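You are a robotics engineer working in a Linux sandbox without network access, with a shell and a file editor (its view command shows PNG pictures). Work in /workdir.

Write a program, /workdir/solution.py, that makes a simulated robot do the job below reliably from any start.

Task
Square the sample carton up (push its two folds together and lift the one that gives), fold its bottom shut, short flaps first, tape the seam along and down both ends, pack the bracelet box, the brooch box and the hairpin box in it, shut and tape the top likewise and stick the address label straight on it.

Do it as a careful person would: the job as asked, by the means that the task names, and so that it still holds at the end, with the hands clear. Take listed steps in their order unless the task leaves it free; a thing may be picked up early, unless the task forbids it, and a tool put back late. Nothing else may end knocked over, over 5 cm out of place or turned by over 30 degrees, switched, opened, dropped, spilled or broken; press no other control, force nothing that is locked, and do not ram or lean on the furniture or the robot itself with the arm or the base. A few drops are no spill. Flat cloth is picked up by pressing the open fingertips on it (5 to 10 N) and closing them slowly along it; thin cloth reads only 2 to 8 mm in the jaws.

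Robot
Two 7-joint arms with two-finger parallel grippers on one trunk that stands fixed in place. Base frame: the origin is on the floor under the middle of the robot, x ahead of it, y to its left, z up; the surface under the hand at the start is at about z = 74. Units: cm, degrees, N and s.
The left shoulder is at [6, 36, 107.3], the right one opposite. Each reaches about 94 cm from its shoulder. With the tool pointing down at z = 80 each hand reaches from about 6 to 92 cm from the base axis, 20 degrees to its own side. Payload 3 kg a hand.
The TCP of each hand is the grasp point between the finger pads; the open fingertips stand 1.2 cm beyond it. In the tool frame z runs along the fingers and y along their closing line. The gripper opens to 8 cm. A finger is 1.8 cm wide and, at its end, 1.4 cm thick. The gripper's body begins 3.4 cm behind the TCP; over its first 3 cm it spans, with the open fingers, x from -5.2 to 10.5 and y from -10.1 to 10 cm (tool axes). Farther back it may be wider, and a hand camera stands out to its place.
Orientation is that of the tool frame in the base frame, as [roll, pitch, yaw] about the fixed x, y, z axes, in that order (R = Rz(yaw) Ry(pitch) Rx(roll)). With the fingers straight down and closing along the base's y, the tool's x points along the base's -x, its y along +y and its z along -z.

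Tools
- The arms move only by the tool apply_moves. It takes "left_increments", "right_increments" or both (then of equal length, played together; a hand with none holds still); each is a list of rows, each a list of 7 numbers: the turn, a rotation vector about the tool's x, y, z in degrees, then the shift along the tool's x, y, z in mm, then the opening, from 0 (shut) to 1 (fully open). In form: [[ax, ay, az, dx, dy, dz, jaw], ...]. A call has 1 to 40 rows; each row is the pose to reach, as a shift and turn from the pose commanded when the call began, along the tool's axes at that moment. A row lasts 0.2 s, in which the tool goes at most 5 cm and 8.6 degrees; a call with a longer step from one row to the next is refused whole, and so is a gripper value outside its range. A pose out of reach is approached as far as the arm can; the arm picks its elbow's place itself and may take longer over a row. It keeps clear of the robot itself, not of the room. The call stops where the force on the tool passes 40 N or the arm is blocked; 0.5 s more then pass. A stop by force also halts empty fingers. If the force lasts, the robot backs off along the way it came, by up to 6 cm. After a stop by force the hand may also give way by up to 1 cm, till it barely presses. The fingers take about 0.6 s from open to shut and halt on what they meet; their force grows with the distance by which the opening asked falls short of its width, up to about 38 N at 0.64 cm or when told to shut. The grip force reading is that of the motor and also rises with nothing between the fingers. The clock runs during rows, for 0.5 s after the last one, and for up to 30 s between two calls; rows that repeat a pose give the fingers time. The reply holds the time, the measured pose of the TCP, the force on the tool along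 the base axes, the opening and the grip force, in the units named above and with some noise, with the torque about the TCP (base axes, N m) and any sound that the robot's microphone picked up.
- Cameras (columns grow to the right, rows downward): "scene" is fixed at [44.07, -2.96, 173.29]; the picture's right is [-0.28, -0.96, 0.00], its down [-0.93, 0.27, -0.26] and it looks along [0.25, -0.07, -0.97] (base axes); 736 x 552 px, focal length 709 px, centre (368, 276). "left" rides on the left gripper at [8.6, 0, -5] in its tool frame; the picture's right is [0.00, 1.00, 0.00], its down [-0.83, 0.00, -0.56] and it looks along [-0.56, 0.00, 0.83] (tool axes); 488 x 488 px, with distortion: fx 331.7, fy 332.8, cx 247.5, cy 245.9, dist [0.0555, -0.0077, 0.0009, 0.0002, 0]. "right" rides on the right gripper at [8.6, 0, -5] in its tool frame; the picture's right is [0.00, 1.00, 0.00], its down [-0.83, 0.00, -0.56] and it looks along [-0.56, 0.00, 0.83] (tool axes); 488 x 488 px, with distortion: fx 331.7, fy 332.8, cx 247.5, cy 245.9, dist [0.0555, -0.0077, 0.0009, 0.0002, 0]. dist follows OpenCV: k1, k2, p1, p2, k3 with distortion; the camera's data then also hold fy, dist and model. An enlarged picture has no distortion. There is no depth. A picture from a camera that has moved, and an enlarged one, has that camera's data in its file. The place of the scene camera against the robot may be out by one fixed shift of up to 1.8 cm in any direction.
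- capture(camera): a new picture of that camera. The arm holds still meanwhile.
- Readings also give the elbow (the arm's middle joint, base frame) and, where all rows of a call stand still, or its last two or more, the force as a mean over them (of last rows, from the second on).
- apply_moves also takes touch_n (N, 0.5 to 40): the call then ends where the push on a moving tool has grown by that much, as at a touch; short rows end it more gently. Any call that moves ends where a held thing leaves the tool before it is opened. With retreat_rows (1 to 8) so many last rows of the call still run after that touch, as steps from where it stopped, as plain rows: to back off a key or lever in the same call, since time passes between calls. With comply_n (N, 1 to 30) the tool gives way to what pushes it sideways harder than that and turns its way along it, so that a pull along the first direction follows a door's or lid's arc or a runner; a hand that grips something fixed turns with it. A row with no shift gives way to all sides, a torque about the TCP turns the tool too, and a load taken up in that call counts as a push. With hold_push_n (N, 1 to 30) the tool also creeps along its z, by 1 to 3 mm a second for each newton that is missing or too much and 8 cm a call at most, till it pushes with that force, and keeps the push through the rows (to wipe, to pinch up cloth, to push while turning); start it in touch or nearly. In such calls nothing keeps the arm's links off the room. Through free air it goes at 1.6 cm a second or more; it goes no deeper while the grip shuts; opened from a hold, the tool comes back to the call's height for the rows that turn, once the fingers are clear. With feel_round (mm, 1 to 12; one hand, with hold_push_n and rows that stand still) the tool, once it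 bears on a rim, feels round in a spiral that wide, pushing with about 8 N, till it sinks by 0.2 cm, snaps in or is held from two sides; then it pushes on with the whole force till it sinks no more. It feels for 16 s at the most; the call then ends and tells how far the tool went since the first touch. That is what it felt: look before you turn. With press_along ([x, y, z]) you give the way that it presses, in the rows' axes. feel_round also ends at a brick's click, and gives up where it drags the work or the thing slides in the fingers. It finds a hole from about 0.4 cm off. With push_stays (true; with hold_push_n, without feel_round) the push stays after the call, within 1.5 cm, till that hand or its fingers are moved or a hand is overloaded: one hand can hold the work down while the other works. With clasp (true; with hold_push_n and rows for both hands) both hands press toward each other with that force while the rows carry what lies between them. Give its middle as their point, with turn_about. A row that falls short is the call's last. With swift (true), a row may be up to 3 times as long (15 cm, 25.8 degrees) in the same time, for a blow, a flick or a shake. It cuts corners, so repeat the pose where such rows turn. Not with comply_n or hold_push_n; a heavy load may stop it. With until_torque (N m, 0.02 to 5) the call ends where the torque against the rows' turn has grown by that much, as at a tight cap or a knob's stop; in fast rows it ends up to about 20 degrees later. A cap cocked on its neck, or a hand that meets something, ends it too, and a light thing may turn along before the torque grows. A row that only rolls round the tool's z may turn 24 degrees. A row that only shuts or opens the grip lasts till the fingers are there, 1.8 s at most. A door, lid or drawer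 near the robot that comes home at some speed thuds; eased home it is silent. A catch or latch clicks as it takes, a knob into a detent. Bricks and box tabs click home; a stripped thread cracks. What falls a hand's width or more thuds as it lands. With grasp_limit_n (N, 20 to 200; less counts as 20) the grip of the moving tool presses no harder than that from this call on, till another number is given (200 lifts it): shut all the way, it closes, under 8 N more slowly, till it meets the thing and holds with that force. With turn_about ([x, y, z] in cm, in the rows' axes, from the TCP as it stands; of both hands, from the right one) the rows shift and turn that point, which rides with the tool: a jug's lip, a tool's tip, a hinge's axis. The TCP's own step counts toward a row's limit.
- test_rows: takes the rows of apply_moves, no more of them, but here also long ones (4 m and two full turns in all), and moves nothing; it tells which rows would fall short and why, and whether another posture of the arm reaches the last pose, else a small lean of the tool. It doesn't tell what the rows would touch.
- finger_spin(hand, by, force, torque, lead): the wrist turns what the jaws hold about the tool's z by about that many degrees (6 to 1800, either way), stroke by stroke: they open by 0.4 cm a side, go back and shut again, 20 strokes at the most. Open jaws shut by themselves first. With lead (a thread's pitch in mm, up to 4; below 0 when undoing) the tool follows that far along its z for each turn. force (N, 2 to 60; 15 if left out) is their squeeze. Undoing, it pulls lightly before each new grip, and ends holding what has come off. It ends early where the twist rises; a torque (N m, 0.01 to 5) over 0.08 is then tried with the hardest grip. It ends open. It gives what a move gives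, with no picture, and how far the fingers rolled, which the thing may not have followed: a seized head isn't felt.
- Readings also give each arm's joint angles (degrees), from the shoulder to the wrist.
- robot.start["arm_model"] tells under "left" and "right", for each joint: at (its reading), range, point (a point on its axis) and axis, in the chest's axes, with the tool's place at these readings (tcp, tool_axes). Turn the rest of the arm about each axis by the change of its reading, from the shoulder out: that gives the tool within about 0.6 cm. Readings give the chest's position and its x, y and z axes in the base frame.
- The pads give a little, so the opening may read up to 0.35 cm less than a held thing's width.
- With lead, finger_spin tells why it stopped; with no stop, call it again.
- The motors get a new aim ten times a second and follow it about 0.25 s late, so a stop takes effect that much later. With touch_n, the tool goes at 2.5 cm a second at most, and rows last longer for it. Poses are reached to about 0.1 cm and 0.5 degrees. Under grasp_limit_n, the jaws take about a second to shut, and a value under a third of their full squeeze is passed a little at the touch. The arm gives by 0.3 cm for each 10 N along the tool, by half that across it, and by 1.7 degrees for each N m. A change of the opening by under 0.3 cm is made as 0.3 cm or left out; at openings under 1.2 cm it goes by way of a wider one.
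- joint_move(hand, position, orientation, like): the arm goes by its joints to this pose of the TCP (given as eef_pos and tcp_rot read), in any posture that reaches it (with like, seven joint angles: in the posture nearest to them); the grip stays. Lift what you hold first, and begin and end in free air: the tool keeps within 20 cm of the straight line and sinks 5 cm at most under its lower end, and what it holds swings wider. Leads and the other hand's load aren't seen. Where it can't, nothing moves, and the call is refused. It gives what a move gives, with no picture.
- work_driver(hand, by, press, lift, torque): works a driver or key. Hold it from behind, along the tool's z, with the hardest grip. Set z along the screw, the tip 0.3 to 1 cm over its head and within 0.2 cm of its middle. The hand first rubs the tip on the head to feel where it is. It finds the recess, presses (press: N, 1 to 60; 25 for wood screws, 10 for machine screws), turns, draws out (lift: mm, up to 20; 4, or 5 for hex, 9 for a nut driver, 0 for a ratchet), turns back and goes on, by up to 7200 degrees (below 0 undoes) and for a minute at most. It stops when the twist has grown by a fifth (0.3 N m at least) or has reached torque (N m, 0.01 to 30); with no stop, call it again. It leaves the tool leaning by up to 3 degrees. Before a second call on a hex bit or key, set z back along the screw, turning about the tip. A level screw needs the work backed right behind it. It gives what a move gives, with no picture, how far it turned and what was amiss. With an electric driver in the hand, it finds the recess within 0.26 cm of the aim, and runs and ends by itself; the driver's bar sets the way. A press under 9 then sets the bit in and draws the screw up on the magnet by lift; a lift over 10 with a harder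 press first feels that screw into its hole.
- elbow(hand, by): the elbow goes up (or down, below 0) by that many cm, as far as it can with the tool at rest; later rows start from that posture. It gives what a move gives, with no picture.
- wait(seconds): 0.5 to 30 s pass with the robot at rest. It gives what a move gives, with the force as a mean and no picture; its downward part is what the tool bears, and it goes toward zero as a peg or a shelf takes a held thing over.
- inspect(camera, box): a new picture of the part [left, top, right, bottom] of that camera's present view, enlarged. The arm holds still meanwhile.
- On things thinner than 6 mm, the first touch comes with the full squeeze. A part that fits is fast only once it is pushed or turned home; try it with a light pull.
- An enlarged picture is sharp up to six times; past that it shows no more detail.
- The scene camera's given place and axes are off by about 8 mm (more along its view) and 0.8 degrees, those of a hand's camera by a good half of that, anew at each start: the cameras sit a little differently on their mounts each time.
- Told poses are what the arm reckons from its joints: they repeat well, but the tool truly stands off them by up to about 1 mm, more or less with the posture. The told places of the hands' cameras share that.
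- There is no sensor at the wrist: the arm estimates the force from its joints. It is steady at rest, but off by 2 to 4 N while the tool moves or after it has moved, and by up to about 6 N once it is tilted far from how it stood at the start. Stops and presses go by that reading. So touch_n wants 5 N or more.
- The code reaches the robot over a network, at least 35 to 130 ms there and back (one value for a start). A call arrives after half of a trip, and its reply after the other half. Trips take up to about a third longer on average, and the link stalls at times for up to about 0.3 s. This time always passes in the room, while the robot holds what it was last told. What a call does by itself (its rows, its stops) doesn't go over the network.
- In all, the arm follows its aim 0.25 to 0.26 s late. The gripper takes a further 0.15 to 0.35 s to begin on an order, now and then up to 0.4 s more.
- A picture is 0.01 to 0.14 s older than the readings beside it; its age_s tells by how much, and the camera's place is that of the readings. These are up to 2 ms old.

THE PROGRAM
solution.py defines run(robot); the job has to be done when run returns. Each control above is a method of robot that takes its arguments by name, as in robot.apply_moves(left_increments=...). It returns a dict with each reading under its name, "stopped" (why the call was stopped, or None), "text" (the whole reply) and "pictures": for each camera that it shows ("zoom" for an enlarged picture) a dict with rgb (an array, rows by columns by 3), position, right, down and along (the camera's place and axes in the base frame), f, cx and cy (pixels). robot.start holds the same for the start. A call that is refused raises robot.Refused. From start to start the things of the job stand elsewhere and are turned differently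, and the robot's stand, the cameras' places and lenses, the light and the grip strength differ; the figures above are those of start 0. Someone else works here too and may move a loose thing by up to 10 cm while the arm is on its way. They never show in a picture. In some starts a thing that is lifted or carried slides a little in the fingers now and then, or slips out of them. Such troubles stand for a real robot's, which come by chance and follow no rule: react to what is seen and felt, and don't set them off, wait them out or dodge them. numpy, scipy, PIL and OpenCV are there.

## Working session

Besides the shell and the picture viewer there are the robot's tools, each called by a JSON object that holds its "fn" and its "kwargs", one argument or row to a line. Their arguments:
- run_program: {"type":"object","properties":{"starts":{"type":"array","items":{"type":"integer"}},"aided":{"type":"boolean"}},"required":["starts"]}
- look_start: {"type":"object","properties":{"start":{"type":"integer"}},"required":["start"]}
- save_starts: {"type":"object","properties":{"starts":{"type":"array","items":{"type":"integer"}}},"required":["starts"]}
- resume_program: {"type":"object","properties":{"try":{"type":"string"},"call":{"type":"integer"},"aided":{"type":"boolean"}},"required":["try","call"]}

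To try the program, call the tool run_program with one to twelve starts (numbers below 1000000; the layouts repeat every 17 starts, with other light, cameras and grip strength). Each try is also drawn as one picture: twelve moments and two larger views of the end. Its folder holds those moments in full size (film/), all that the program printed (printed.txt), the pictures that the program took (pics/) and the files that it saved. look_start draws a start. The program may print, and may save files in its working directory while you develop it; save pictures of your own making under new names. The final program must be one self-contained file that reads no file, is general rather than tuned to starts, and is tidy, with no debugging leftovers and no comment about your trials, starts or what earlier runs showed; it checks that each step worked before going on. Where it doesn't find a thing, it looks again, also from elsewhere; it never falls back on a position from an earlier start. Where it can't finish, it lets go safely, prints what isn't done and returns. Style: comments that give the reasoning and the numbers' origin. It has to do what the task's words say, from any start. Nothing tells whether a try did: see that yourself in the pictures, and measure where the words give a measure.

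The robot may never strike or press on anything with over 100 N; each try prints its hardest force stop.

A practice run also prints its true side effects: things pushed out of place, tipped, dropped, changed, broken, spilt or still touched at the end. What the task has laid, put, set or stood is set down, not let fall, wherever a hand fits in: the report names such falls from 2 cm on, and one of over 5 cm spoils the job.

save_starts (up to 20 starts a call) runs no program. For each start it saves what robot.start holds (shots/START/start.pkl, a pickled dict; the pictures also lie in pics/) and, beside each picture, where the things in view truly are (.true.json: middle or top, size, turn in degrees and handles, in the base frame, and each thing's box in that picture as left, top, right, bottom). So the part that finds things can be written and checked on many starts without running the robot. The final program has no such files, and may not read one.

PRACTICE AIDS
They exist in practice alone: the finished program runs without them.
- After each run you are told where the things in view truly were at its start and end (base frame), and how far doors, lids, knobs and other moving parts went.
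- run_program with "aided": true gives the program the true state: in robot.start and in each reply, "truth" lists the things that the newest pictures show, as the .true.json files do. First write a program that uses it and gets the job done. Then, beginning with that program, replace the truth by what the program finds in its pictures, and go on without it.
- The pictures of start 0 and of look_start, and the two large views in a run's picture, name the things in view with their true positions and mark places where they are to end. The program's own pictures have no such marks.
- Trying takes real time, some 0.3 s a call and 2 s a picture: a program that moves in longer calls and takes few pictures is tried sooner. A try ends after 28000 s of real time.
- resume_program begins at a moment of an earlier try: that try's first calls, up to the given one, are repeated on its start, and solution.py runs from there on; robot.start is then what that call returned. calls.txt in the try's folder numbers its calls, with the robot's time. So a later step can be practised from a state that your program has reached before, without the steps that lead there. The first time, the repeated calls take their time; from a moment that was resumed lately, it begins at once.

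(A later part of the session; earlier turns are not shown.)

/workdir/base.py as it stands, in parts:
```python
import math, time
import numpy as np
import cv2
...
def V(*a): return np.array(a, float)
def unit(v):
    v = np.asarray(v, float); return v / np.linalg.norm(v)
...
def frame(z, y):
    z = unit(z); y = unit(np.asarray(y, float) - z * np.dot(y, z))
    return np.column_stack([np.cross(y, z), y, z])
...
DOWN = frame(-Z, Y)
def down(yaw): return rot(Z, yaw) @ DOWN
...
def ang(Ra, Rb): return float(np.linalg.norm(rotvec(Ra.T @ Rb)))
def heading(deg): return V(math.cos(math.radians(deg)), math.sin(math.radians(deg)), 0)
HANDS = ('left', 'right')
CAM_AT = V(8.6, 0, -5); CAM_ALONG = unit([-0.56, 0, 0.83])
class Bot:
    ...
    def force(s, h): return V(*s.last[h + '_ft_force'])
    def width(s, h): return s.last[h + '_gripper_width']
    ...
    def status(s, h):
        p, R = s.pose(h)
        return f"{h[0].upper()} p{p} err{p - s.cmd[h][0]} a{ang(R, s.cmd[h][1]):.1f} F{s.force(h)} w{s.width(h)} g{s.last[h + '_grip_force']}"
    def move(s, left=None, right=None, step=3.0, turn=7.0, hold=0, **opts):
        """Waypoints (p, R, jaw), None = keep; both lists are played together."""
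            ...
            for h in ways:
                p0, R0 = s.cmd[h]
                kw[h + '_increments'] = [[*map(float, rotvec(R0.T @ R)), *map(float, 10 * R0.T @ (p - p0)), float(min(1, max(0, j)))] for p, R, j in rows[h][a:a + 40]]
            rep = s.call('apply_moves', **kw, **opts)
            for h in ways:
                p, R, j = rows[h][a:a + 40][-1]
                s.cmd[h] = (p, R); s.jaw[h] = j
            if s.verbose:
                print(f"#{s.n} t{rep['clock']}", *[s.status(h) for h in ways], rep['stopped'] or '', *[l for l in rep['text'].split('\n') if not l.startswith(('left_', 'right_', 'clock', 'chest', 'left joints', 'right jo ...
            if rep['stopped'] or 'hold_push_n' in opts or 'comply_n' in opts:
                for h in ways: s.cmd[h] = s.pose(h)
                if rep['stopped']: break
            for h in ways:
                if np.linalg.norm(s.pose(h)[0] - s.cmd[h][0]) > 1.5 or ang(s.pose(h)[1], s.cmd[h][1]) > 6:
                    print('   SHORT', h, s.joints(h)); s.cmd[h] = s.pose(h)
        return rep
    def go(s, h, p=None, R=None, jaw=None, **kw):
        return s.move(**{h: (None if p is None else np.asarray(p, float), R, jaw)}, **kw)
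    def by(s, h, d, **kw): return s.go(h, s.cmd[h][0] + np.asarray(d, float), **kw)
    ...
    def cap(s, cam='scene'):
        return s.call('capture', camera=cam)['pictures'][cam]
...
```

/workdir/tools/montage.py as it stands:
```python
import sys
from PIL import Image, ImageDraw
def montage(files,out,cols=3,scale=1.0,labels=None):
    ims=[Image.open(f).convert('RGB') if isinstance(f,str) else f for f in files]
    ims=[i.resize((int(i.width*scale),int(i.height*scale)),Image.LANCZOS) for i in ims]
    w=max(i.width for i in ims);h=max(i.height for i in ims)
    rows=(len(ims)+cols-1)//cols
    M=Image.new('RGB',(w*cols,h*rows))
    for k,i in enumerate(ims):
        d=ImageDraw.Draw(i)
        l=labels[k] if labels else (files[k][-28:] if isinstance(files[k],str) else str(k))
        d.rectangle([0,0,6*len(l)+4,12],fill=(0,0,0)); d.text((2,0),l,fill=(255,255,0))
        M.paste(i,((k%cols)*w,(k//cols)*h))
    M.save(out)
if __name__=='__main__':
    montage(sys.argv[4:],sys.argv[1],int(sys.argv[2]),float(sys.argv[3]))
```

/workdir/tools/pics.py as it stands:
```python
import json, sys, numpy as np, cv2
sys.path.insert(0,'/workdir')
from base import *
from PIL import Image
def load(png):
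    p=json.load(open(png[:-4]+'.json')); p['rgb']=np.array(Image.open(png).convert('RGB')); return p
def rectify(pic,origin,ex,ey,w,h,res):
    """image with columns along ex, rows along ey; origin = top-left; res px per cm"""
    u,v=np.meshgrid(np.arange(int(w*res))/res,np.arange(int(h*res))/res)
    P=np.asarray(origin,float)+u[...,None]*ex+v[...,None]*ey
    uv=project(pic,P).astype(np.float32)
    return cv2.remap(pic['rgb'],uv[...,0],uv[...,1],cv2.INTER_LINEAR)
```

View /workdir/view/m1.jpg

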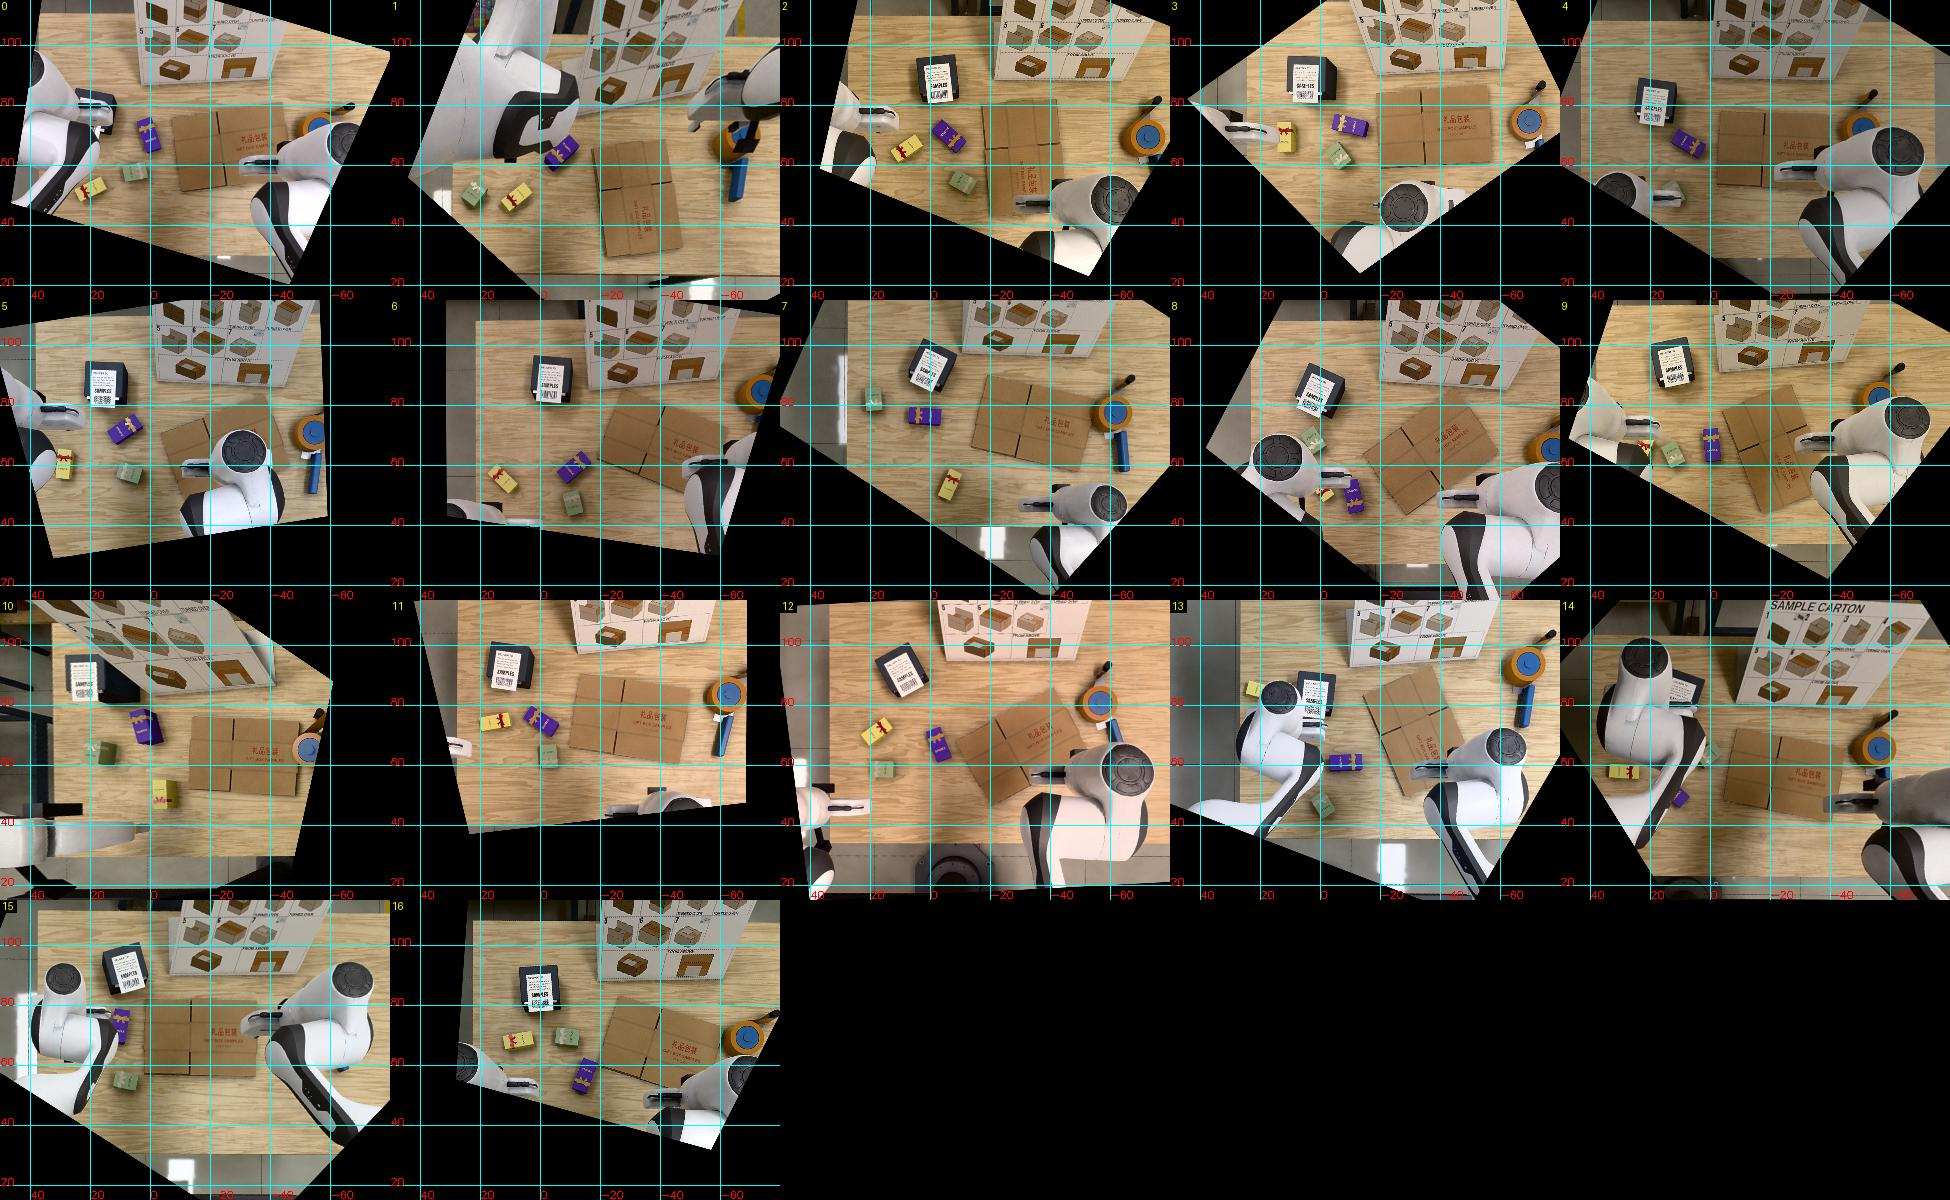

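```bash
cd /workdir
cat >> base.py <<'E'
def tr(b, cam='scene'):
    if cam: b.cap(cam)
    T = b.truth; out = []
    c = T.get('sample carton')
    if c and 'sample carton' in b.seen: out.append(f"C{c['centre']} y{c['yaw']} t{c['tilt']}")
    if 'inside' in b.seen: out.append(f"in{T['inside'].get('top')} {T['inside'].get('yaw')}")
    for n in sorted(b.seen):
        if 'now' in T[n]: out.append(''.join(w[0] for w in n.split()[:2]) + f"={T[n]['now']:.0f}")
    print('   T', *out)
E
cat > solution.py <<'E'
import sys; sys.path.insert(0,'/workdir')
from base import *
def run(robot):
    b = Bot(robot)
    b.move(left=(V(50,35,100),DOWN), right=(V(45,-45,100),DOWN))
    tr(b); c=b.truth['sample carton']; h=heading(c['yaw']); mid=V(*c['centre'])+7.3*h; mid[2]=74
    a=c['yaw']+90
    b.go('right', mid+V(0,0,8), down(a)); b.go('right', mid+V(0,0,3.5))
    b.by('right',[0,0,-3],step=0.3,touch_n=6); tr(b,None)
    b.go('right', V(52,-24,b.cmd['right'][0][2]), down(0), step=1.5, turn=3); tr(b,None)
    b.by('right',[0,0,12]); b.go('right',V(50,-50,90)); tr(b)
    c=b.truth['sample carton']; h=heading(c['yaw']); cc=V(*c['centre']); cc[2]=74; e=np.cross(Z,h)
    L=cc-11*h; Hh=cc+11*h
    Rl=frame(unit(h-Z), -e); Rr=frame(unit(-h-Z*1.2), e)
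    print(Rl,Rr)
    b.move(left=(L-4*h+12*Z,Rl,0.6), right=(Hh+17*h+12*Z,Rr,0.6))
    b.move(left=(L-2.5*h+1.7*Z,Rl), right=(Hh+17.5*h+1.9*Z,Rr)); tr(b); b.cap('left'); b.cap('right')
    b.by('left', 1.3*h, step=0.5); tr(b,None)
    b.by('right', -4*h, step=0.3, touch_n=7); tr(b); b.cap('right')
    p0=b.cmd['right'][0]
    for th in (5,10,20,30,45,60):
        t=math.radians(th)
        b.go('right', p0+14.4*((math.cos(t)-1)*h+math.sin(t)*Z), step=0.7); tr(b,None)
    tr(b); b.cap('right'); b.cap('left')
E
```

```text
(no output)
```

{"fn": "run_program", "kwargs": {
  "starts": [4],
  "aided": true
}}

```text
start 4: the program ran to its end; ended at 34 s after 27 calls; force stops 1, the hardest at 40 N; side effects: none; picture: runs/006_start4/film.png
truly, at the start (base frame, cm): sample carton middle [66.5, -14.0, 74.2], turned -93.0 degrees; bracelet box middle [68.0, 6.8, 75.6], turned 150.0 degrees; sample carton inside top [62.3, -13.8, 81.8], turned -93.0 degrees; brooch box middle [51.8, 11.8, 75.8], turned -61.0 degrees; hairpin box middle [51.0, 26.4, 75.5], turned 151.0 degrees; address label middle [78.5, 17.6, 81.5], turned -98.0 degrees; sample carton back bottom flap middle [57.1, -28.5, 75.1], turned to 0.0 degrees (shut 90.0, open 0.0); sample carton front bottom flap middle [57.9, -13.5, 74.2], turned to 0.0 degrees (shut 90.0, open 0.0); sample carton left bottom flap middle [58.5, -10.1, 74.8], turned to 0.0 degrees (shut 90.0, open 0.0); sample carton back wall middle [65.7, -29.0, 75.1], turned to 178.0 degrees (shut 90.0, open 0.0); sample carton left wall middle [66.7, -10.5, 74.8], turned to 2.0 degrees (shut 90.0, open 0.0); sample carton back top flap middle [74.3, -29.5, 75.1], turned to 0.0 degrees (shut 90.0, open 0.0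); label feeder middle [81.0, 17.2, 77.7], turned -98.0 degrees; sample carton front top flap middle [75.2, -14.5, 74.2], turned to 0.0 degrees (shut 90.0, open 0.0); sample carton left top flap middle [75.0, -11.0, 74.8], turned to 0.0 degrees (shut 90.0, open 0.0); blue tape gun middle [68.7, -51.2, 76.9], turned 13.0 degrees
truly, at the end (base frame, cm): sample carton middle [65.7, -14.6, 74.2], turned -96.0 degrees; bracelet box middle [68.0, 6.6, 75.6], turned 151.0 degrees; sample carton inside top [61.5, -14.2, 81.8], turned -96.0 degrees; brooch box middle [51.8, 11.8, 75.8], turned -61.0 degrees; address label middle [78.5, 17.6, 81.5], turned -98.0 degrees; sample carton left wall middle [66.1, -11.1, 74.8], turned to 2.0 degrees (shut 90.0, open 0.0); sample carton left bottom flap middle [57.9, -10.3, 74.8], turned to 0.0 degrees (shut 90.0, open 0.0); sample carton left top flap middle [74.3, -12.0, 74.8], turned to 0.0 degrees (shut 90.0, open 0.0); sample carton back wall middle [64.2, -29.5, 75.1], turned to 178.0 degrees (shut 90.0, open 0.0); sample carton front bottom flap middle [57.1, -13.7, 74.2], turned to 0.0 degrees (shut 90.0, open 0.0); sample carton front top flap middle [74.3, -15.5, 74.2], turned to 0.0 degrees (shut 90.0, open 0.0); sample carton back top flap middle [72.7, -30.4, 75.1], turned to 0.0 degrees (shut 90.0, open 0.0); sample carton back bottom flap middle [55.6, -28.6, 75.1], turned to 0.4 degrees (shut 90.0, open 0.0); label feeder middle [81.0, 17.2, 77.7], turned -98.0 degrees; blue tape gun middle [68.9, -51.7, 76.9], turned 13.0 degrees; leaflet middle [99.8, -21.3, 87.3], turned -91.0 degrees
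truly, parts that move: sample carton back bottom flap turns from 90 (shut) to 0 (open) degrees: 0 at the start, 0 to 0.4 on the way, 0.4 at the end; sample carton front bottom flap turns from 90 (shut) to 0 (open) degrees: 0 at the start, 0 to 0 on the way, 0 at the end; sample carton left bottom flap turns from 90 (shut) to 0 (open) degrees: 0 at the start, 0 to 0 on the way, 0 at the end; sample carton back wall turns from 90 (shut) to 0 (open) degrees: 178 at the start, 178 to 178 on the way, 178 at the end; sample carton left wall turns from 90 (shut) to 0 (open) degrees: 2 at the start, 2 to 2 on the way, 2 at the end; sample carton back top flap turns from 90 (shut) to 0 (open) degrees: 0 at the start, 0 to 0 on the way, 0 at the end; sample carton front top flap turns from 90 (shut) to 0 (open) degrees: 0 at the start, 0 to 0 on the way, 0 at the end; sample carton left top flap turns from 90 (shut) to 0 (open) degrees: 0 at the start, 0 to 0 on the way, 0 at the end
8 0.06 1.74] a0.4 F[ 2.2  0.8 -2.2] w4.7 g0.1 stopped in row 4 (left hand): the force on the tool passed its limit at 40 N (the readings are from after the stop); the commanded pose is now the measured one stops so far: 1, the hardest at 40 N stopped in row 4 (left hand): the force on the tool passed its limit at 40 N (the readings are from after the stop); the commanded pose is now the measured one
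   T C[65.7, -14.6, 74.2] y-96.0 t0 in[61.5, -14.2, 81.8] -96.0 bb=0 bt=0 bw=178 fb=0 ft=0 lb=0 lt=0 lw=2
#15 t21.7 L p[66.85 -2.26 77.69] err[-0.08  0.01  0.06] a0.3 F[-1.4  0.4  2. ] w4.7 g0.0  stops so far: 1, the hardest at 40 N
   T C[65.7, -14.6, 74.2] y-96.0 t0 in[61.5, -14.2, 81.8] -96.0 bb=0 bt=0 bw=178 fb=0 ft=0 lb=0 lt=0 lw=2
#16 t25.1 R p[ 63.17 -38.88  77.78] err[-0.05  0.02  0.14] a0.4 F[ 0.2 -0.6 -2.1] w4.7 g0.1  stops so far: 1, the hardest at 40 N
   T C[65.7, -14.6, 74.2] y-96.0 t0 in[61.5, -14.2, 81.8] -96.0 bb=0 bt=0 bw=178 fb=0 ft=0 lb=0 lt=0 lw=2
#19 t26.3 R p[ 63.22 -38.82  78.94] err[-0.    0.03  0.04] a0.5 F[ 1.5 -0.7 -1.9] w4.7 g0.0  stops so far: 1, the hardest at 40 N
   T C[65.7, -14.6, 74.2] y-96.0 t0 in[61.5, -14.2, 81.8] -96.0 bb=0 bt=0 bw=178 fb=0 ft=0 lb=0 lt=0 lw=2
#20 t27.2 R p[ 63.23 -38.66  80.21] err[-0.01  0.02  0.07] a0.4 F[ 1.  -0.3 -1.9] w4.7 g0.0  stops so far: 1, the hardest at 40 N
   T C[65.7, -14.6, 74.2] y-96.0 t0 in[61.5, -14.2, 81.8] -96.0 bb=0 bt=0 bw=178 fb=0 ft=0 lb=0 lt=0 lw=2
#21 t28.6 R p[ 63.25 -38.07  82.66] err[-0.06 -0.03  0.09] a0.4 F[ 1.6 -0.1 -1.5] w4.7 g0.1  stops so far: 1, the hardest at 40 N
   T C[65.7, -14.6, 74.2] y-96.0 t0 in[61.5, -14.2, 81.8] -96.0 bb=0 bt=0 bw=178 fb=0 ft=0 lb=0 lt=0 lw=2
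#22 t29.9 R p[ 63.45 -37.    84.96] err[ 0.03 -0.02  0.12] a0.4 F[ 1.5  0.2 -1.5] w4.7 g0.0  stops so far: 1, the hardest at 40 N
   T C[65.7, -14.6, 74.2] y-96.0 t0 in[61.5, -14.2, 81.8] -96.0 bb=0 bt=0 bw=178 fb=0 ft=0 lb=0 lt=0 lw=2
#23 t31.7 R p[ 63.68 -34.72  87.96] err[ 0.02 -0.01  0.14] a0.5 F[ 0.9 -1.1 -1.2] w4.7 g0.2  stops so far: 1, the hardest at 40 N
   T C[65.7, -14.6, 74.2] y-96.0 t0 in[61.5, -14.2, 81.8] -96.0 bb=0 bt=0 bw=178 fb=0 ft=0 lb=0 lt=0 lw=2
#24 t33.4 R p[ 64.01 -31.77  90.16] err[ 0.04 -0.03  0.05] a0.5 F[ 1.4  0.2 -1.7] w4.7 g0.0  stops so far: 1, the hardest at 40 N
   T C[65.7, -14.6, 74.2] y-96.0 t0 in[61.5, -14.2, 81.8] -96.0 bb=0 bt=0 bw=178 fb=0 ft=0 lb=0 lt=0 lw=2
   T C[65.7, -14.6, 74.2] y-96.0 t0 in[61.5, -14.2, 81.8] -96.0 bb=0 bt=0 bw=178 fb=0 ft=0 lb=0 lt=0 lw=2
```

```bash
cd /workdir; head -22 runs/006_start4/printed.txt | cut -c1-330; cat > tools/sheet.py <<'E'
import sys,glob,os; sys.path.insert(0,'/workdir/tools')
from montage import montage
# sheet.py [run] cols scale pattern... : montage of the pictures of a run (default newest)
a=sys.argv[1:]
runs=sorted(glob.glob('/workdir/runs/*'),key=lambda r:int(os.path.basename(r).split('_')[0]))
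run=runs[-1] if a[0]=='-' else [r for r in runs if int(os.path.basename(r).split('_')[0])==int(a[0])][-1]
fs=[f for f in sorted(glob.glob(run+'/pics/*.png')) if '000_' not in f]
if len(a)>3 and a[3]=='film': fs=sorted(glob.glob(run+'/film/*.png'))
elif len(a)>3 and a[3]!='all': fs=[f for f in fs if any(k in os.path.basename(f) for k in a[3].split(','))]
if len(a)>4: fs=eval('fs['+a[4]+']')
print(run,len(fs)); montage(fs,'/workdir/view/m1.jpg',int(a[1]),float(a[2]),[os.path.basename(f) for f in fs])
E
python3 tools/sheet.py - 4 0.5 film
```

```text
#1 t2.4 L p[ 49.95  35.03 100.  ] err[-0.05  0.03  0.  ] a0.1 F[-0.5 -0.1 -0.3] w8.01 g0.0 R p[ 44.94 -44.96 100.  ] err[-0.06  0.04  0.  ] a0.1 F[ 0.1  1.  -0.8] w8.01 g0.0 
   T C[66.5, -14.0, 74.2] y-93.0 t0 in[62.3, -13.8, 81.8] -93.0 bb=0 bt=0 bw=178 fb=0
#3 t5.6 R p[ 66.14 -21.24  82.05] err[0.02 0.05 0.05] a0.2 F[-0.8  0.9 -0.1] w8.01 g0.0 
#4 t6.5 R p[ 66.11 -21.25  77.52] err[-0.01  0.04  0.02] a0.2 F[1.7 0.1 0.1] w8.01 g0.1 
#5 t8.3 R p[ 66.11 -21.25  76.43] err[-0.01  0.04  1.93] a0.1 F[0.8 2.6 0.5] w8.01 g0.1 stopped in row 6 (right hand): the force on the tool changed by as much as was asked; the commanded pose now lies on the row's line, as far along as the tool got stopped in row 6 (right hand): the force on the tool changed by as much as was a
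   T C[66.6, -14.0, 74.2] y-93.0 t0 in[62.3, -13.8, 81.8] -93.0 bb=0 bt=0 bw=178 fb=0 ft=0 lb=0 lt=0 lw=2
#6 t10.8 R p[ 51.98 -23.99  76.44] err[-0.02  0.01  0.01] a0.2 F[ 2.5  0.9 -0.5] w8.01 g0.0 
   T C[65.7, -14.6, 74.2] y-96.0 t0 in[61.5, -14.2, 81.8] -96.0 bb=0 bt=0 bw=178 fb=0 ft=0 lb=0 lt=0 lw=2
#7 t12.2 R p[ 51.99 -23.99  88.42] err[-0.01  0.01 -0.01] a0.3 F[-0.8  0.7 -1.5] w8.01 g0.0 
#8 t14.5 R p[ 49.96 -50.08  90.05] err[-0.04 -0.08  0.05] a0.4 F[ 0.   1.  -0.6] w8.01 g0.0 
   T C[65.7, -14.6, 74.2] y-96.0 t0 in[61.5, -14.2, 81.8] -96.0 bb=0 bt=0 bw=178 fb=0 lb=0 lw=2
[[-0.07 -0.99 -0.07]
 [-0.7   0.1  -0.7 ]
 [ 0.71 -0.   -0.71]] [[ 0.08  0.99  0.07]
 [ 0.76 -0.1   0.64]
 [ 0.64 -0.   -0.77]]
#10 t18.9 L p[67.17  0.29 85.98] err[-0.1  -0.03 -0.02] a0.2 F[0.4 0.  0.9] w4.7 g0.1 R p[ 62.82 -42.44  85.94] err[ 0.05  0.01 -0.06] a0.1 F[ 0.6 -1.  -1.2] w4.7 g0.1 
#11 t20.4 L p[67.07 -0.98 77.63] err[-0.04  0.19  1.93] a0.2 F[0.5 0.  3.2] w4.7 g0.1 R p[ 62.8  -42.88  77.64] err[0.08 0.06 1.74] a0.4 F[ 2.2  0.8 -2.2] w4.7 g0.1 stopped in row 4 (left hand): the force on the tool passed its limit at 40 N (the readings are from after the stop); the commanded pose is now the measured one stops
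   T C[65.7, -14.6, 74.2] y-96.0 t0 in[61.5, -14.2, 81.8] -96.0 bb=0 bt=0 bw=178 fb=0 ft=0 lb=0 lt=0 lw=2
#15 t21.7 L p[66.85 -2.26 77.69] err[-0.08  0.01  0.06] a0.3 F[-1.4  0.4  2. ] w4.7 g0.0  stops so far: 1, the hardest at 40 N
   T C[65.7, -14.6, 74.2] y-96.0 t0 in[61.5, -14.2, 81.8] -96.0 bb=0 bt=0 bw=178 fb=0 ft=0 lb=0 lt=0 lw=2
#16 t25.1 R p[ 63.17 -38.88  77.78] err[-0.05  0.02  0.14] a0.4 F[ 0.2 -0.6 -2.1] w4.7 g0.1  stops so far: 1, the hardest at 40 N
/workdir/runs/006_start4 12
```

View /workdir/view/m1.jpg

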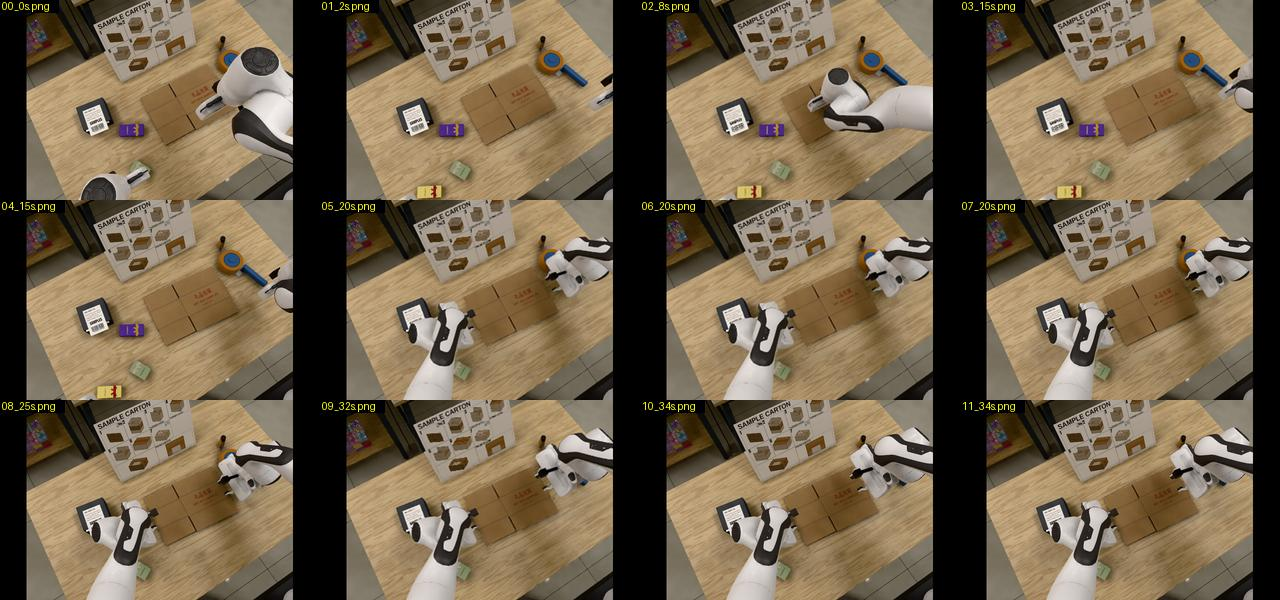

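```bash
cd /workdir; python3 - <<'E'
s=open('base.py').read()
s=s.replace("import math, time\n","import math, time, builtins\ndef print(*a):\n    with open('log.txt','a') as f: builtins.print(*a, file=f)\n")
s=s.replace("""rep['stopped'] or '', *[l for l in rep['text'].split('\\n') if not l.startswith(('left_', 'right_', 'clock', 'chest', 'left joints', 'right joints'))])""","""(rep['stopped'] or '')[11:90], *[l[:150] for l in rep['text'].split('\\n') if not l.startswith(('left_', 'right_', 'clock', 'chest', 'left joints', 'right joints','stop'))])""")
s=s.replace("""f"{h[0].upper()} p{p} err{p - s.cmd[h][0]} a{ang(R, s.cmd[h][1]):.1f} F{s.force(h)} w{s.width(h)} g{s.last[h + '_grip_force']}\"""","""f"{h[0].upper()} {fmt(p)} e{np.linalg.norm(p - s.cmd[h][0]):.1f}/{ang(R, s.cmd[h][1]):.0f} F{fmt(s.force(h),0)} w{s.width(h):.1f}/{s.last[h + '_grip_force']:.0f}\"""")
s=s.replace("HANDS = (","def fmt(v, n=1): return '[' + ' '.join(f'{x:.{n}f}' for x in v) + ']'\nHANDS = (")
open('base.py','w').write(s)
E
cat > tools/log.sh <<'E'
#!/bin/bash
r=$(ls -d /workdir/runs/* | sort -V | tail -1); cut -c1-${2:-260} $r/log.txt | tail -${1:-60}
E
chmod +x tools/log.sh
cat > solution.py <<'E'
import sys; sys.path.insert(0,'/workdir')
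from base import *
def run(robot):
    b = Bot(robot)
    b.move(left=(V(50,35,100),DOWN), right=(V(45,-45,100),DOWN))
    tr(b); c=b.truth['sample carton']; h=heading(c['yaw']); mid=V(*c['centre'])+7.3*h; mid[2]=74
    a=c['yaw']+90
    b.go('right', mid+V(0,0,8), down(a)); b.go('right', mid+V(0,0,3.5))
    b.by('right',[0,0,-3],step=0.3,touch_n=6); b.by('right',[0,0,-0.35],hold=2); tr(b,None)
    b.go('right', V(44,-24,b.cmd['right'][0][2]), down(0), step=1.5, turn=3); tr(b,None)
    b.by('right',[0,0,12]); b.go('right',V(45,-50,90)); tr(b)
    c=b.truth['sample carton']; h=heading(c['yaw']); cc=V(*c['centre']); cc[2]=74; e=np.cross(Z,h)
    if cc[0]>50: return
    L=cc-11*h; Hh=cc+11*h
    Rl=frame(unit(h-1.3*Z), -e); Rr=frame(unit(-h-Z*1.2), e)
    b.move(left=(L-4*h+12*Z,Rl,0.6), right=(Hh+17*h+12*Z,Rr,0.6))
    b.move(left=(L-2.5*h+1.7*Z,Rl), right=(Hh+17.5*h+1.7*Z,Rr)); tr(b); b.cap('left'); b.cap('right')
    b.by('left', 1.3*h, step=0.5); tr(b,None)
    b.by('right', -4*h, step=0.3, touch_n=7); b.by('right',-0.15*h); tr(b); b.cap('right')
    p0=b.cmd['right'][0]
    for th in (5,10,20,30,45,60):
        t=math.radians(th)
        b.go('right', p0+14.4*((math.cos(t)-1)*h+math.sin(t)*Z), step=0.7); tr(b,None)
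    tr(b); b.cap('right'); b.cap('left')
E
```

```text
(no output)
```

{"fn": "run_program", "kwargs": {
  "starts": [4],
  "aided": true
}}

```text
start 4: the program ran to its end; ended at 36 s after 29 calls; force stops 0; side effects: sample carton left is still touched; picture: runs/007_start4/film.png
truly, at the start (base frame, cm): sample carton middle [66.5, -14.0, 74.2], turned -93.0 degrees; bracelet box middle [68.0, 6.8, 75.6], turned 150.0 degrees; sample carton inside top [62.3, -13.8, 81.8], turned -93.0 degrees; brooch box middle [51.8, 11.8, 75.8], turned -61.0 degrees; hairpin box middle [51.0, 26.4, 75.5], turned 151.0 degrees; address label middle [78.5, 17.6, 81.5], turned -98.0 degrees; sample carton back bottom flap middle [57.1, -28.5, 75.1], turned to 0.0 degrees (shut 90.0, open 0.0); sample carton front bottom flap middle [57.9, -13.5, 74.2], turned to 0.0 degrees (shut 90.0, open 0.0); sample carton left bottom flap middle [58.5, -10.1, 74.8], turned to 0.0 degrees (shut 90.0, open 0.0); sample carton back wall middle [65.7, -29.0, 75.1], turned to 178.0 degrees (shut 90.0, open 0.0); sample carton left wall middle [66.7, -10.5, 74.8], turned to 2.0 degrees (shut 90.0, open 0.0); sample carton back top flap middle [74.3, -29.5, 75.1], turned to 0.0 degrees (shut 90.0, open 0.0); label feeder middle [81.0, 17.2, 77.7], turned -98.0 degrees; sample carton front top flap middle [75.2, -14.5, 74.2], turned to 0.0 degrees (shut 90.0, open 0.0); sample carton left top flap middle [75.0, -11.0, 74.8], turned to 0.0 degrees (shut 90.0, open 0.0); blue tape gun middle [68.7, -51.2, 76.9], turned 13.0 degrees
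truly, at the end (base frame, cm): sample carton middle [46.9, -15.5, 74.2], turned -93.0 degrees; bracelet box middle [68.0, 6.8, 75.6], turned 150.0 degrees; sample carton inside top [42.7, -15.3, 81.8], turned -93.0 degrees; brooch box middle [51.8, 11.8, 75.8], turned -61.0 degrees; hairpin box middle [51.0, 26.4, 75.5], turned 151.0 degrees; address label middle [78.5, 17.6, 81.5], turned -98.0 degrees; sample carton left wall middle [47.1, -12.0, 74.8], turned to 2.0 degrees (shut 90.0, open 0.0); sample carton left bottom flap middle [38.8, -11.5, 74.8], turned to 0.0 degrees (shut 90.0, open 0.0); sample carton left top flap middle [55.3, -12.5, 74.8], turned to 0.0 degrees (shut 90.0, open 0.0); sample carton back wall middle [46.0, -30.5, 75.1], turned to 178.0 degrees (shut 90.0, open 0.0); sample carton front bottom flap middle [38.3, -15.0, 74.2], turned to 0.0 degrees (shut 90.0, open 0.0); sample carton front top flap middle [55.5, -16.0, 74.2], turned to 0.0 degrees (shut 90.0, open 0.0); sample carton back top flap middle [54.7, -31.0, 75.1], turned to 0.0 degrees (shut 90.0, open 0.0); sample carton back bottom flap middle [37.4, -30.0, 75.1], turned to 0.0 degrees (shut 90.0, open 0.0); blue tape gun middle [68.7, -51.2, 76.9], turned 13.0 degrees; label feeder middle [81.0, 17.2, 77.7], turned -98.0 degrees
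truly, parts that move: sample carton back bottom flap turns from 90 (shut) to 0 (open) degrees: 0 at the start, 0 to 0 on the way, 0 at the end; sample carton front bottom flap turns from 90 (shut) to 0 (open) degrees: 0 at the start, 0 to 0 on the way, 0 at the end; sample carton left bottom flap turns from 90 (shut) to 0 (open) degrees: 0 at the start, 0 to 0 on the way, 0 at the end; sample carton back wall turns from 90 (shut) to 0 (open) degrees: 178 at the start, 178 to 178 on the way, 178 at the end; sample carton left wall turns from 90 (shut) to 0 (open) degrees: 2 at the start, 2 to 2 on the way, 2 at the end; sample carton back top flap turns from 90 (shut) to 0 (open) degrees: 0 at the start, 0 to 0 on the way, 0 at the end; sample carton front top flap turns from 90 (shut) to 0 (open) degrees: 0 at the start, 0 to 0 on the way, 0 at the end; sample carton left top flap turns from 90 (shut) to 0 (open) degrees: 0 at the start, 0 to 0 on the way, 0 at the end
```

```bash
cd /workdir; tools/log.sh; python3 tools/sheet.py - 4 0.6 all
```

```text
#1 t2.4 L [50.0 35.0 100.0] e0.1/0 F[0 1 0] w8.0/0 R [44.9 -44.9 100.0] e0.1/0 F[0 0 -1] w8.0/0 
   T C[66.5, -14.0, 74.2] y-93.0 t0 in[62.3, -13.8, 81.8] -93.0 bb=0 bt=0 bw=178 fb=0
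#3 t5.6 R [66.2 -21.2 82.0] e0.1/0 F[-1 0 0] w8.0/0 
#4 t6.6 R [66.2 -21.3 77.5] e0.0/0 F[2 0 0] w8.0/0 
#5 t8.3 R [66.1 -21.3 76.4] e1.9/0 F[1 3 0] w8.0/0 row 6 (right hand): the force on the tool changed by as much as was asked; the 
#6 t9.5 R [66.1 -21.3 76.4] e0.3/0 F[-3 2 9] w8.0/0 
   T C[66.6, -14.0, 74.2] y-93.0 t0 in[62.4, -13.8, 81.8] -93.0 bb=0 bt=0 bw=178 fb=0 ft=0 lb=0 lt=0 lw=2
#7 t13.1 R [44.3 -23.9 76.4] e0.5/0 F[6 1 7] w8.0/0 
   T C[46.9, -16.3, 74.2] y-93.0 t0 in[42.7, -16.1, 81.8] -93.0 bb=0 bt=0 bw=178 fb=0 ft=0 lb=0 lt=0 lw=2
#8 t14.4 R [44.0 -24.0 88.0] e0.1/0 F[-0 1 -1] w8.0/0 
#9 t16.8 R [45.0 -50.0 89.9] e0.1/0 F[0 1 -2] w8.0/0 
   T C[46.8, -16.3, 74.2] y-93.0 t0 in[42.6, -16.1, 81.8] -93.0 bb=0 bt=0 bw=178 fb=0 ft=0 lb=0 lt=0 lw=2
#11 t21.0 L [47.5 -1.4 86.0] e0.1/0 F[-1 1 0] w4.7/0 R [45.3 -44.2 85.9] e0.1/0 F[1 0 -2] w4.7/0 
#12 t22.5 L [47.5 -2.8 75.7] e0.0/0 F[0 1 2] w4.7/0 R [45.3 -44.6 75.6] e0.2/0 F[1 0 -1] w4.7/0 
   T C[46.8, -16.3, 74.2] y-93.0 t0 in[42.6, -16.1, 81.8] -93.0 bb=0 bt=0 bw=178 fb=0 ft=0 lb=0 lt=0 lw=2
#16 t23.9 L [47.4 -4.1 75.7] e0.1/0 F[-1 1 3] w4.7/0 
   T C[46.8, -16.3, 74.2] y-93.0 t0 in[42.6, -16.1, 81.8] -93.0 bb=0 bt=0 bw=178 fb=0 ft=0 lb=0 lt=0 lw=2
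#17 t26.3 R [45.4 -42.8 75.7] e2.0/0 F[2 0 -2] w4.7/0 row 9 (right hand): the force on the tool changed by as much as was asked; the 
#18 t27.0 R [45.4 -42.8 75.7] e0.1/0 F[2 -1 -1] w4.7/0 
   T C[46.8, -15.5, 74.2] y-93.0 t0 in[42.6, -15.2, 81.8] -93.0 bb=0 bt=0 bw=178 fb=0 ft=0 lb=0 lt=0 lw=2
#21 t28.1 R [45.3 -42.6 76.9] e0.1/0 F[2 0 -2] w4.7/0 
   T C[46.8, -15.5, 74.2] y-93.0 t0 in[42.6, -15.2, 81.8] -93.0 bb=0 bt=0 bw=178 fb=0 ft=0 lb=0 lt=0 lw=2
#22 t29.1 R [45.4 -42.5 78.1] e0.1/0 F[1 1 -2] w4.7/0 
   T C[46.9, -15.5, 74.2] y-93.0 t0 in[42.7, -15.2, 81.8] -93.0 bb=0 bt=0 bw=178 fb=0 ft=0 lb=0 lt=0 lw=2
#23 t30.4 R [45.4 -41.8 80.6] e0.1/0 F[2 -0 -2] w4.7/0 
   T C[46.9, -15.5, 74.2] y-93.0 t0 in[42.7, -15.3, 81.8] -93.0 bb=0 bt=0 bw=178 fb=0 ft=0 lb=0 lt=0 lw=2
#24 t31.8 R [45.4 -40.7 82.8] e0.1/0 F[1 -1 -1] w4.7/0 
   T C[46.9, -15.5, 74.2] y-93.0 t0 in[42.7, -15.3, 81.8] -93.0 bb=0 bt=0 bw=178 fb=0 ft=0 lb=0 lt=0 lw=2
#25 t33.5 R [45.5 -38.5 85.8] e0.1/0 F[2 0 -2] w4.7/0 
   T C[46.9, -15.5, 74.2] y-93.0 t0 in[42.7, -15.3, 81.8] -93.0 bb=0 bt=0 bw=178 fb=0 ft=0 lb=0 lt=0 lw=2
#26 t35.3 R [45.7 -35.5 88.1] e0.1/0 F[0 0 -3] w4.7/0 
   T C[46.9, -15.5, 74.2] y-93.0 t0 in[42.7, -15.3, 81.8] -93.0 bb=0 bt=0 bw=178 fb=0 ft=0 lb=0 lt=0 lw=2
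   T C[46.9, -15.5, 74.2] y-93.0 t0 in[42.7, -15.3, 81.8] -93.0 bb=0 bt=0 bw=178 fb=0 ft=0 lb=0 lt=0 lw=2
/workdir/runs/007_start4 10
```

View /workdir/view/m1.jpg

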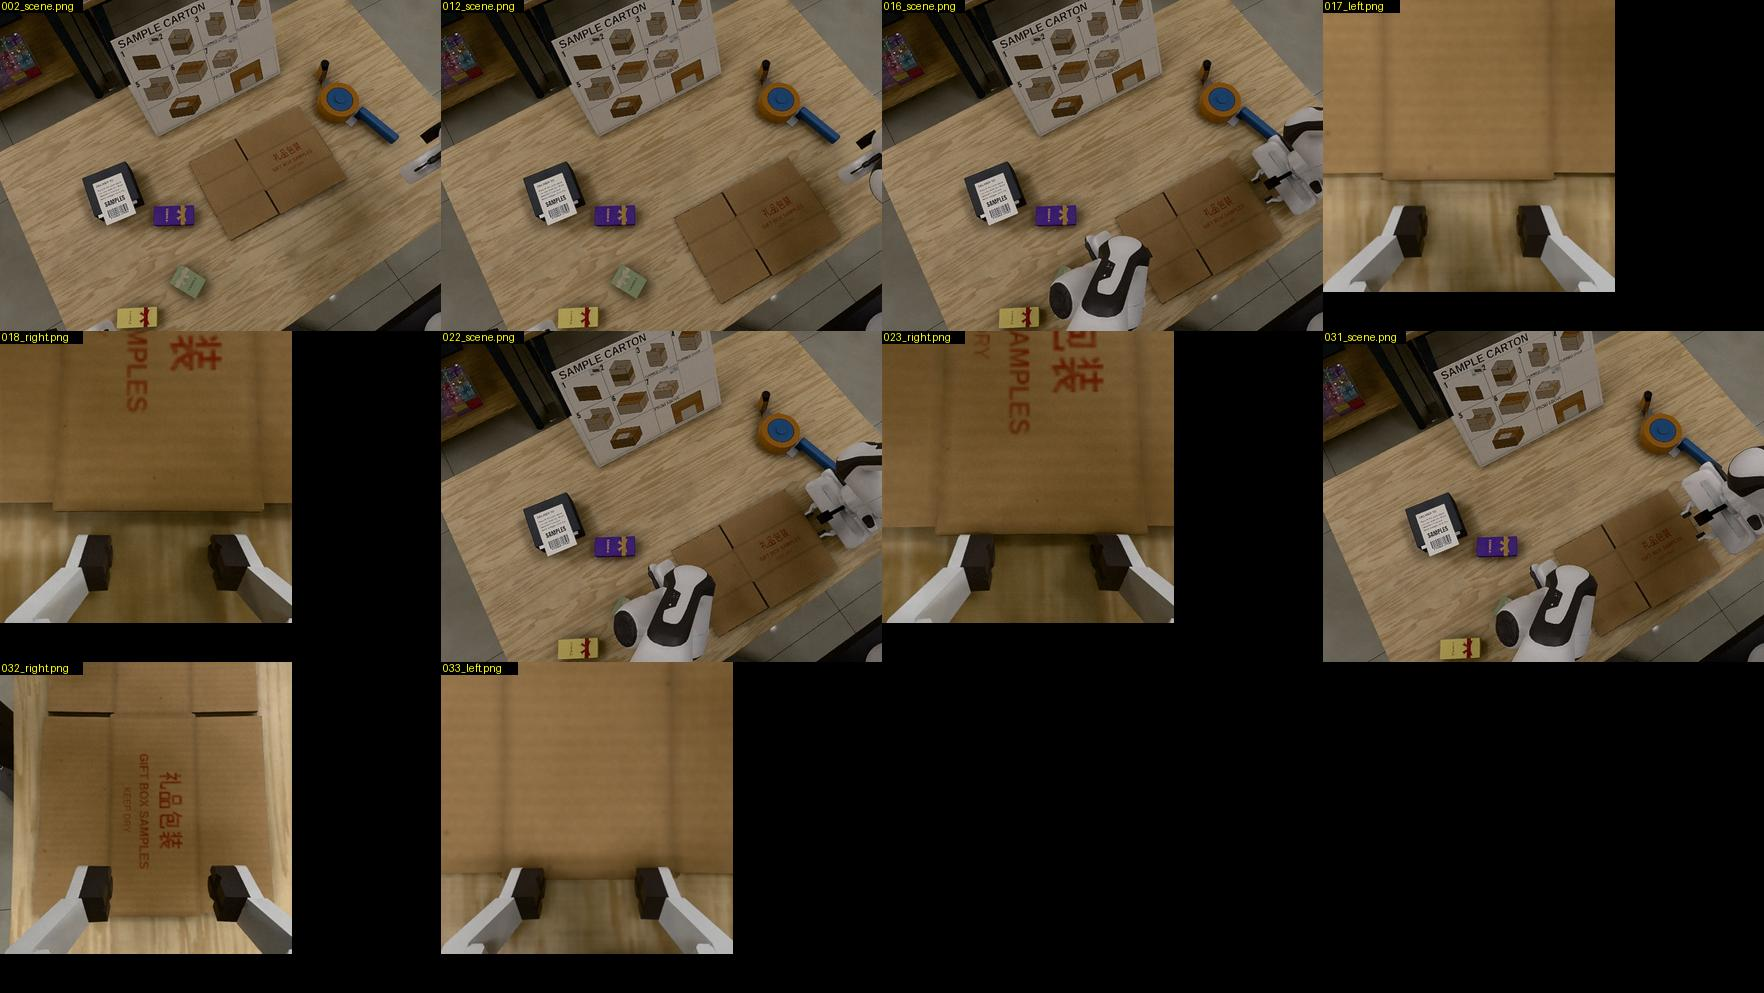

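```bash
cd /workdir; sed -n 1,14p runs/007_start4/calls.txt | tr '\n' ';'; cat > solution.py <<'E'
import sys; sys.path.insert(0,'/workdir')
from base import *
def run(robot):
    b = Bot(robot)
    tr(b)
    c=b.truth['sample carton']; h=heading(c['yaw']); cc=V(*c['centre']); cc[2]=74; e=np.cross(Z,h)
    L=cc-11*h; Hh=cc+11*h
    Rl=frame(unit(h-1.3*Z), -e); Rr=frame(unit(-0.1*h-Z), e)
    b.move(left=(L-4*h+12*Z,Rl,0.6), right=(Hh+17*h+12*Z,Rr,0.6))
    b.move(left=(L-1.5*h+1.7*Z,Rl), right=(Hh+17*h+1.45*Z,Rr))
    b.by('right', -3*h, step=0.3, touch_n=8); tr(b,None)
    for i in range(3): b.by('right',-0.2*h,hold=2); print(b.status('left')); tr(b,None)
    p0=b.cmd['right'][0]
    for th in (4,8,12,20,30,45,60):
        t=math.radians(th+2); t0=math.radians(2)
        b.go('right', p0+14.4*((math.cos(t)-math.cos(t0))*h+(math.sin(t)-math.sin(t0))*Z), step=0.5, hold=2); print(b.status('left')); tr(b,None)
    tr(b); b.cap('right'); b.cap('left')
E
```

```text
1 2.4 s apply_moves;2 2.4 s capture;3 5.6 s apply_moves;4 6.6 s apply_moves;5 8.3 s apply_moves;6 9.5 s apply_moves;7 13.1 s apply_moves;8 14.4 s apply_moves;9 16.8 s apply_moves;10 16.8 s capture;11 21.0 s apply_moves;12 22.5 s apply_moves;13 22.6 s capture;14 22.7 s capture;
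```

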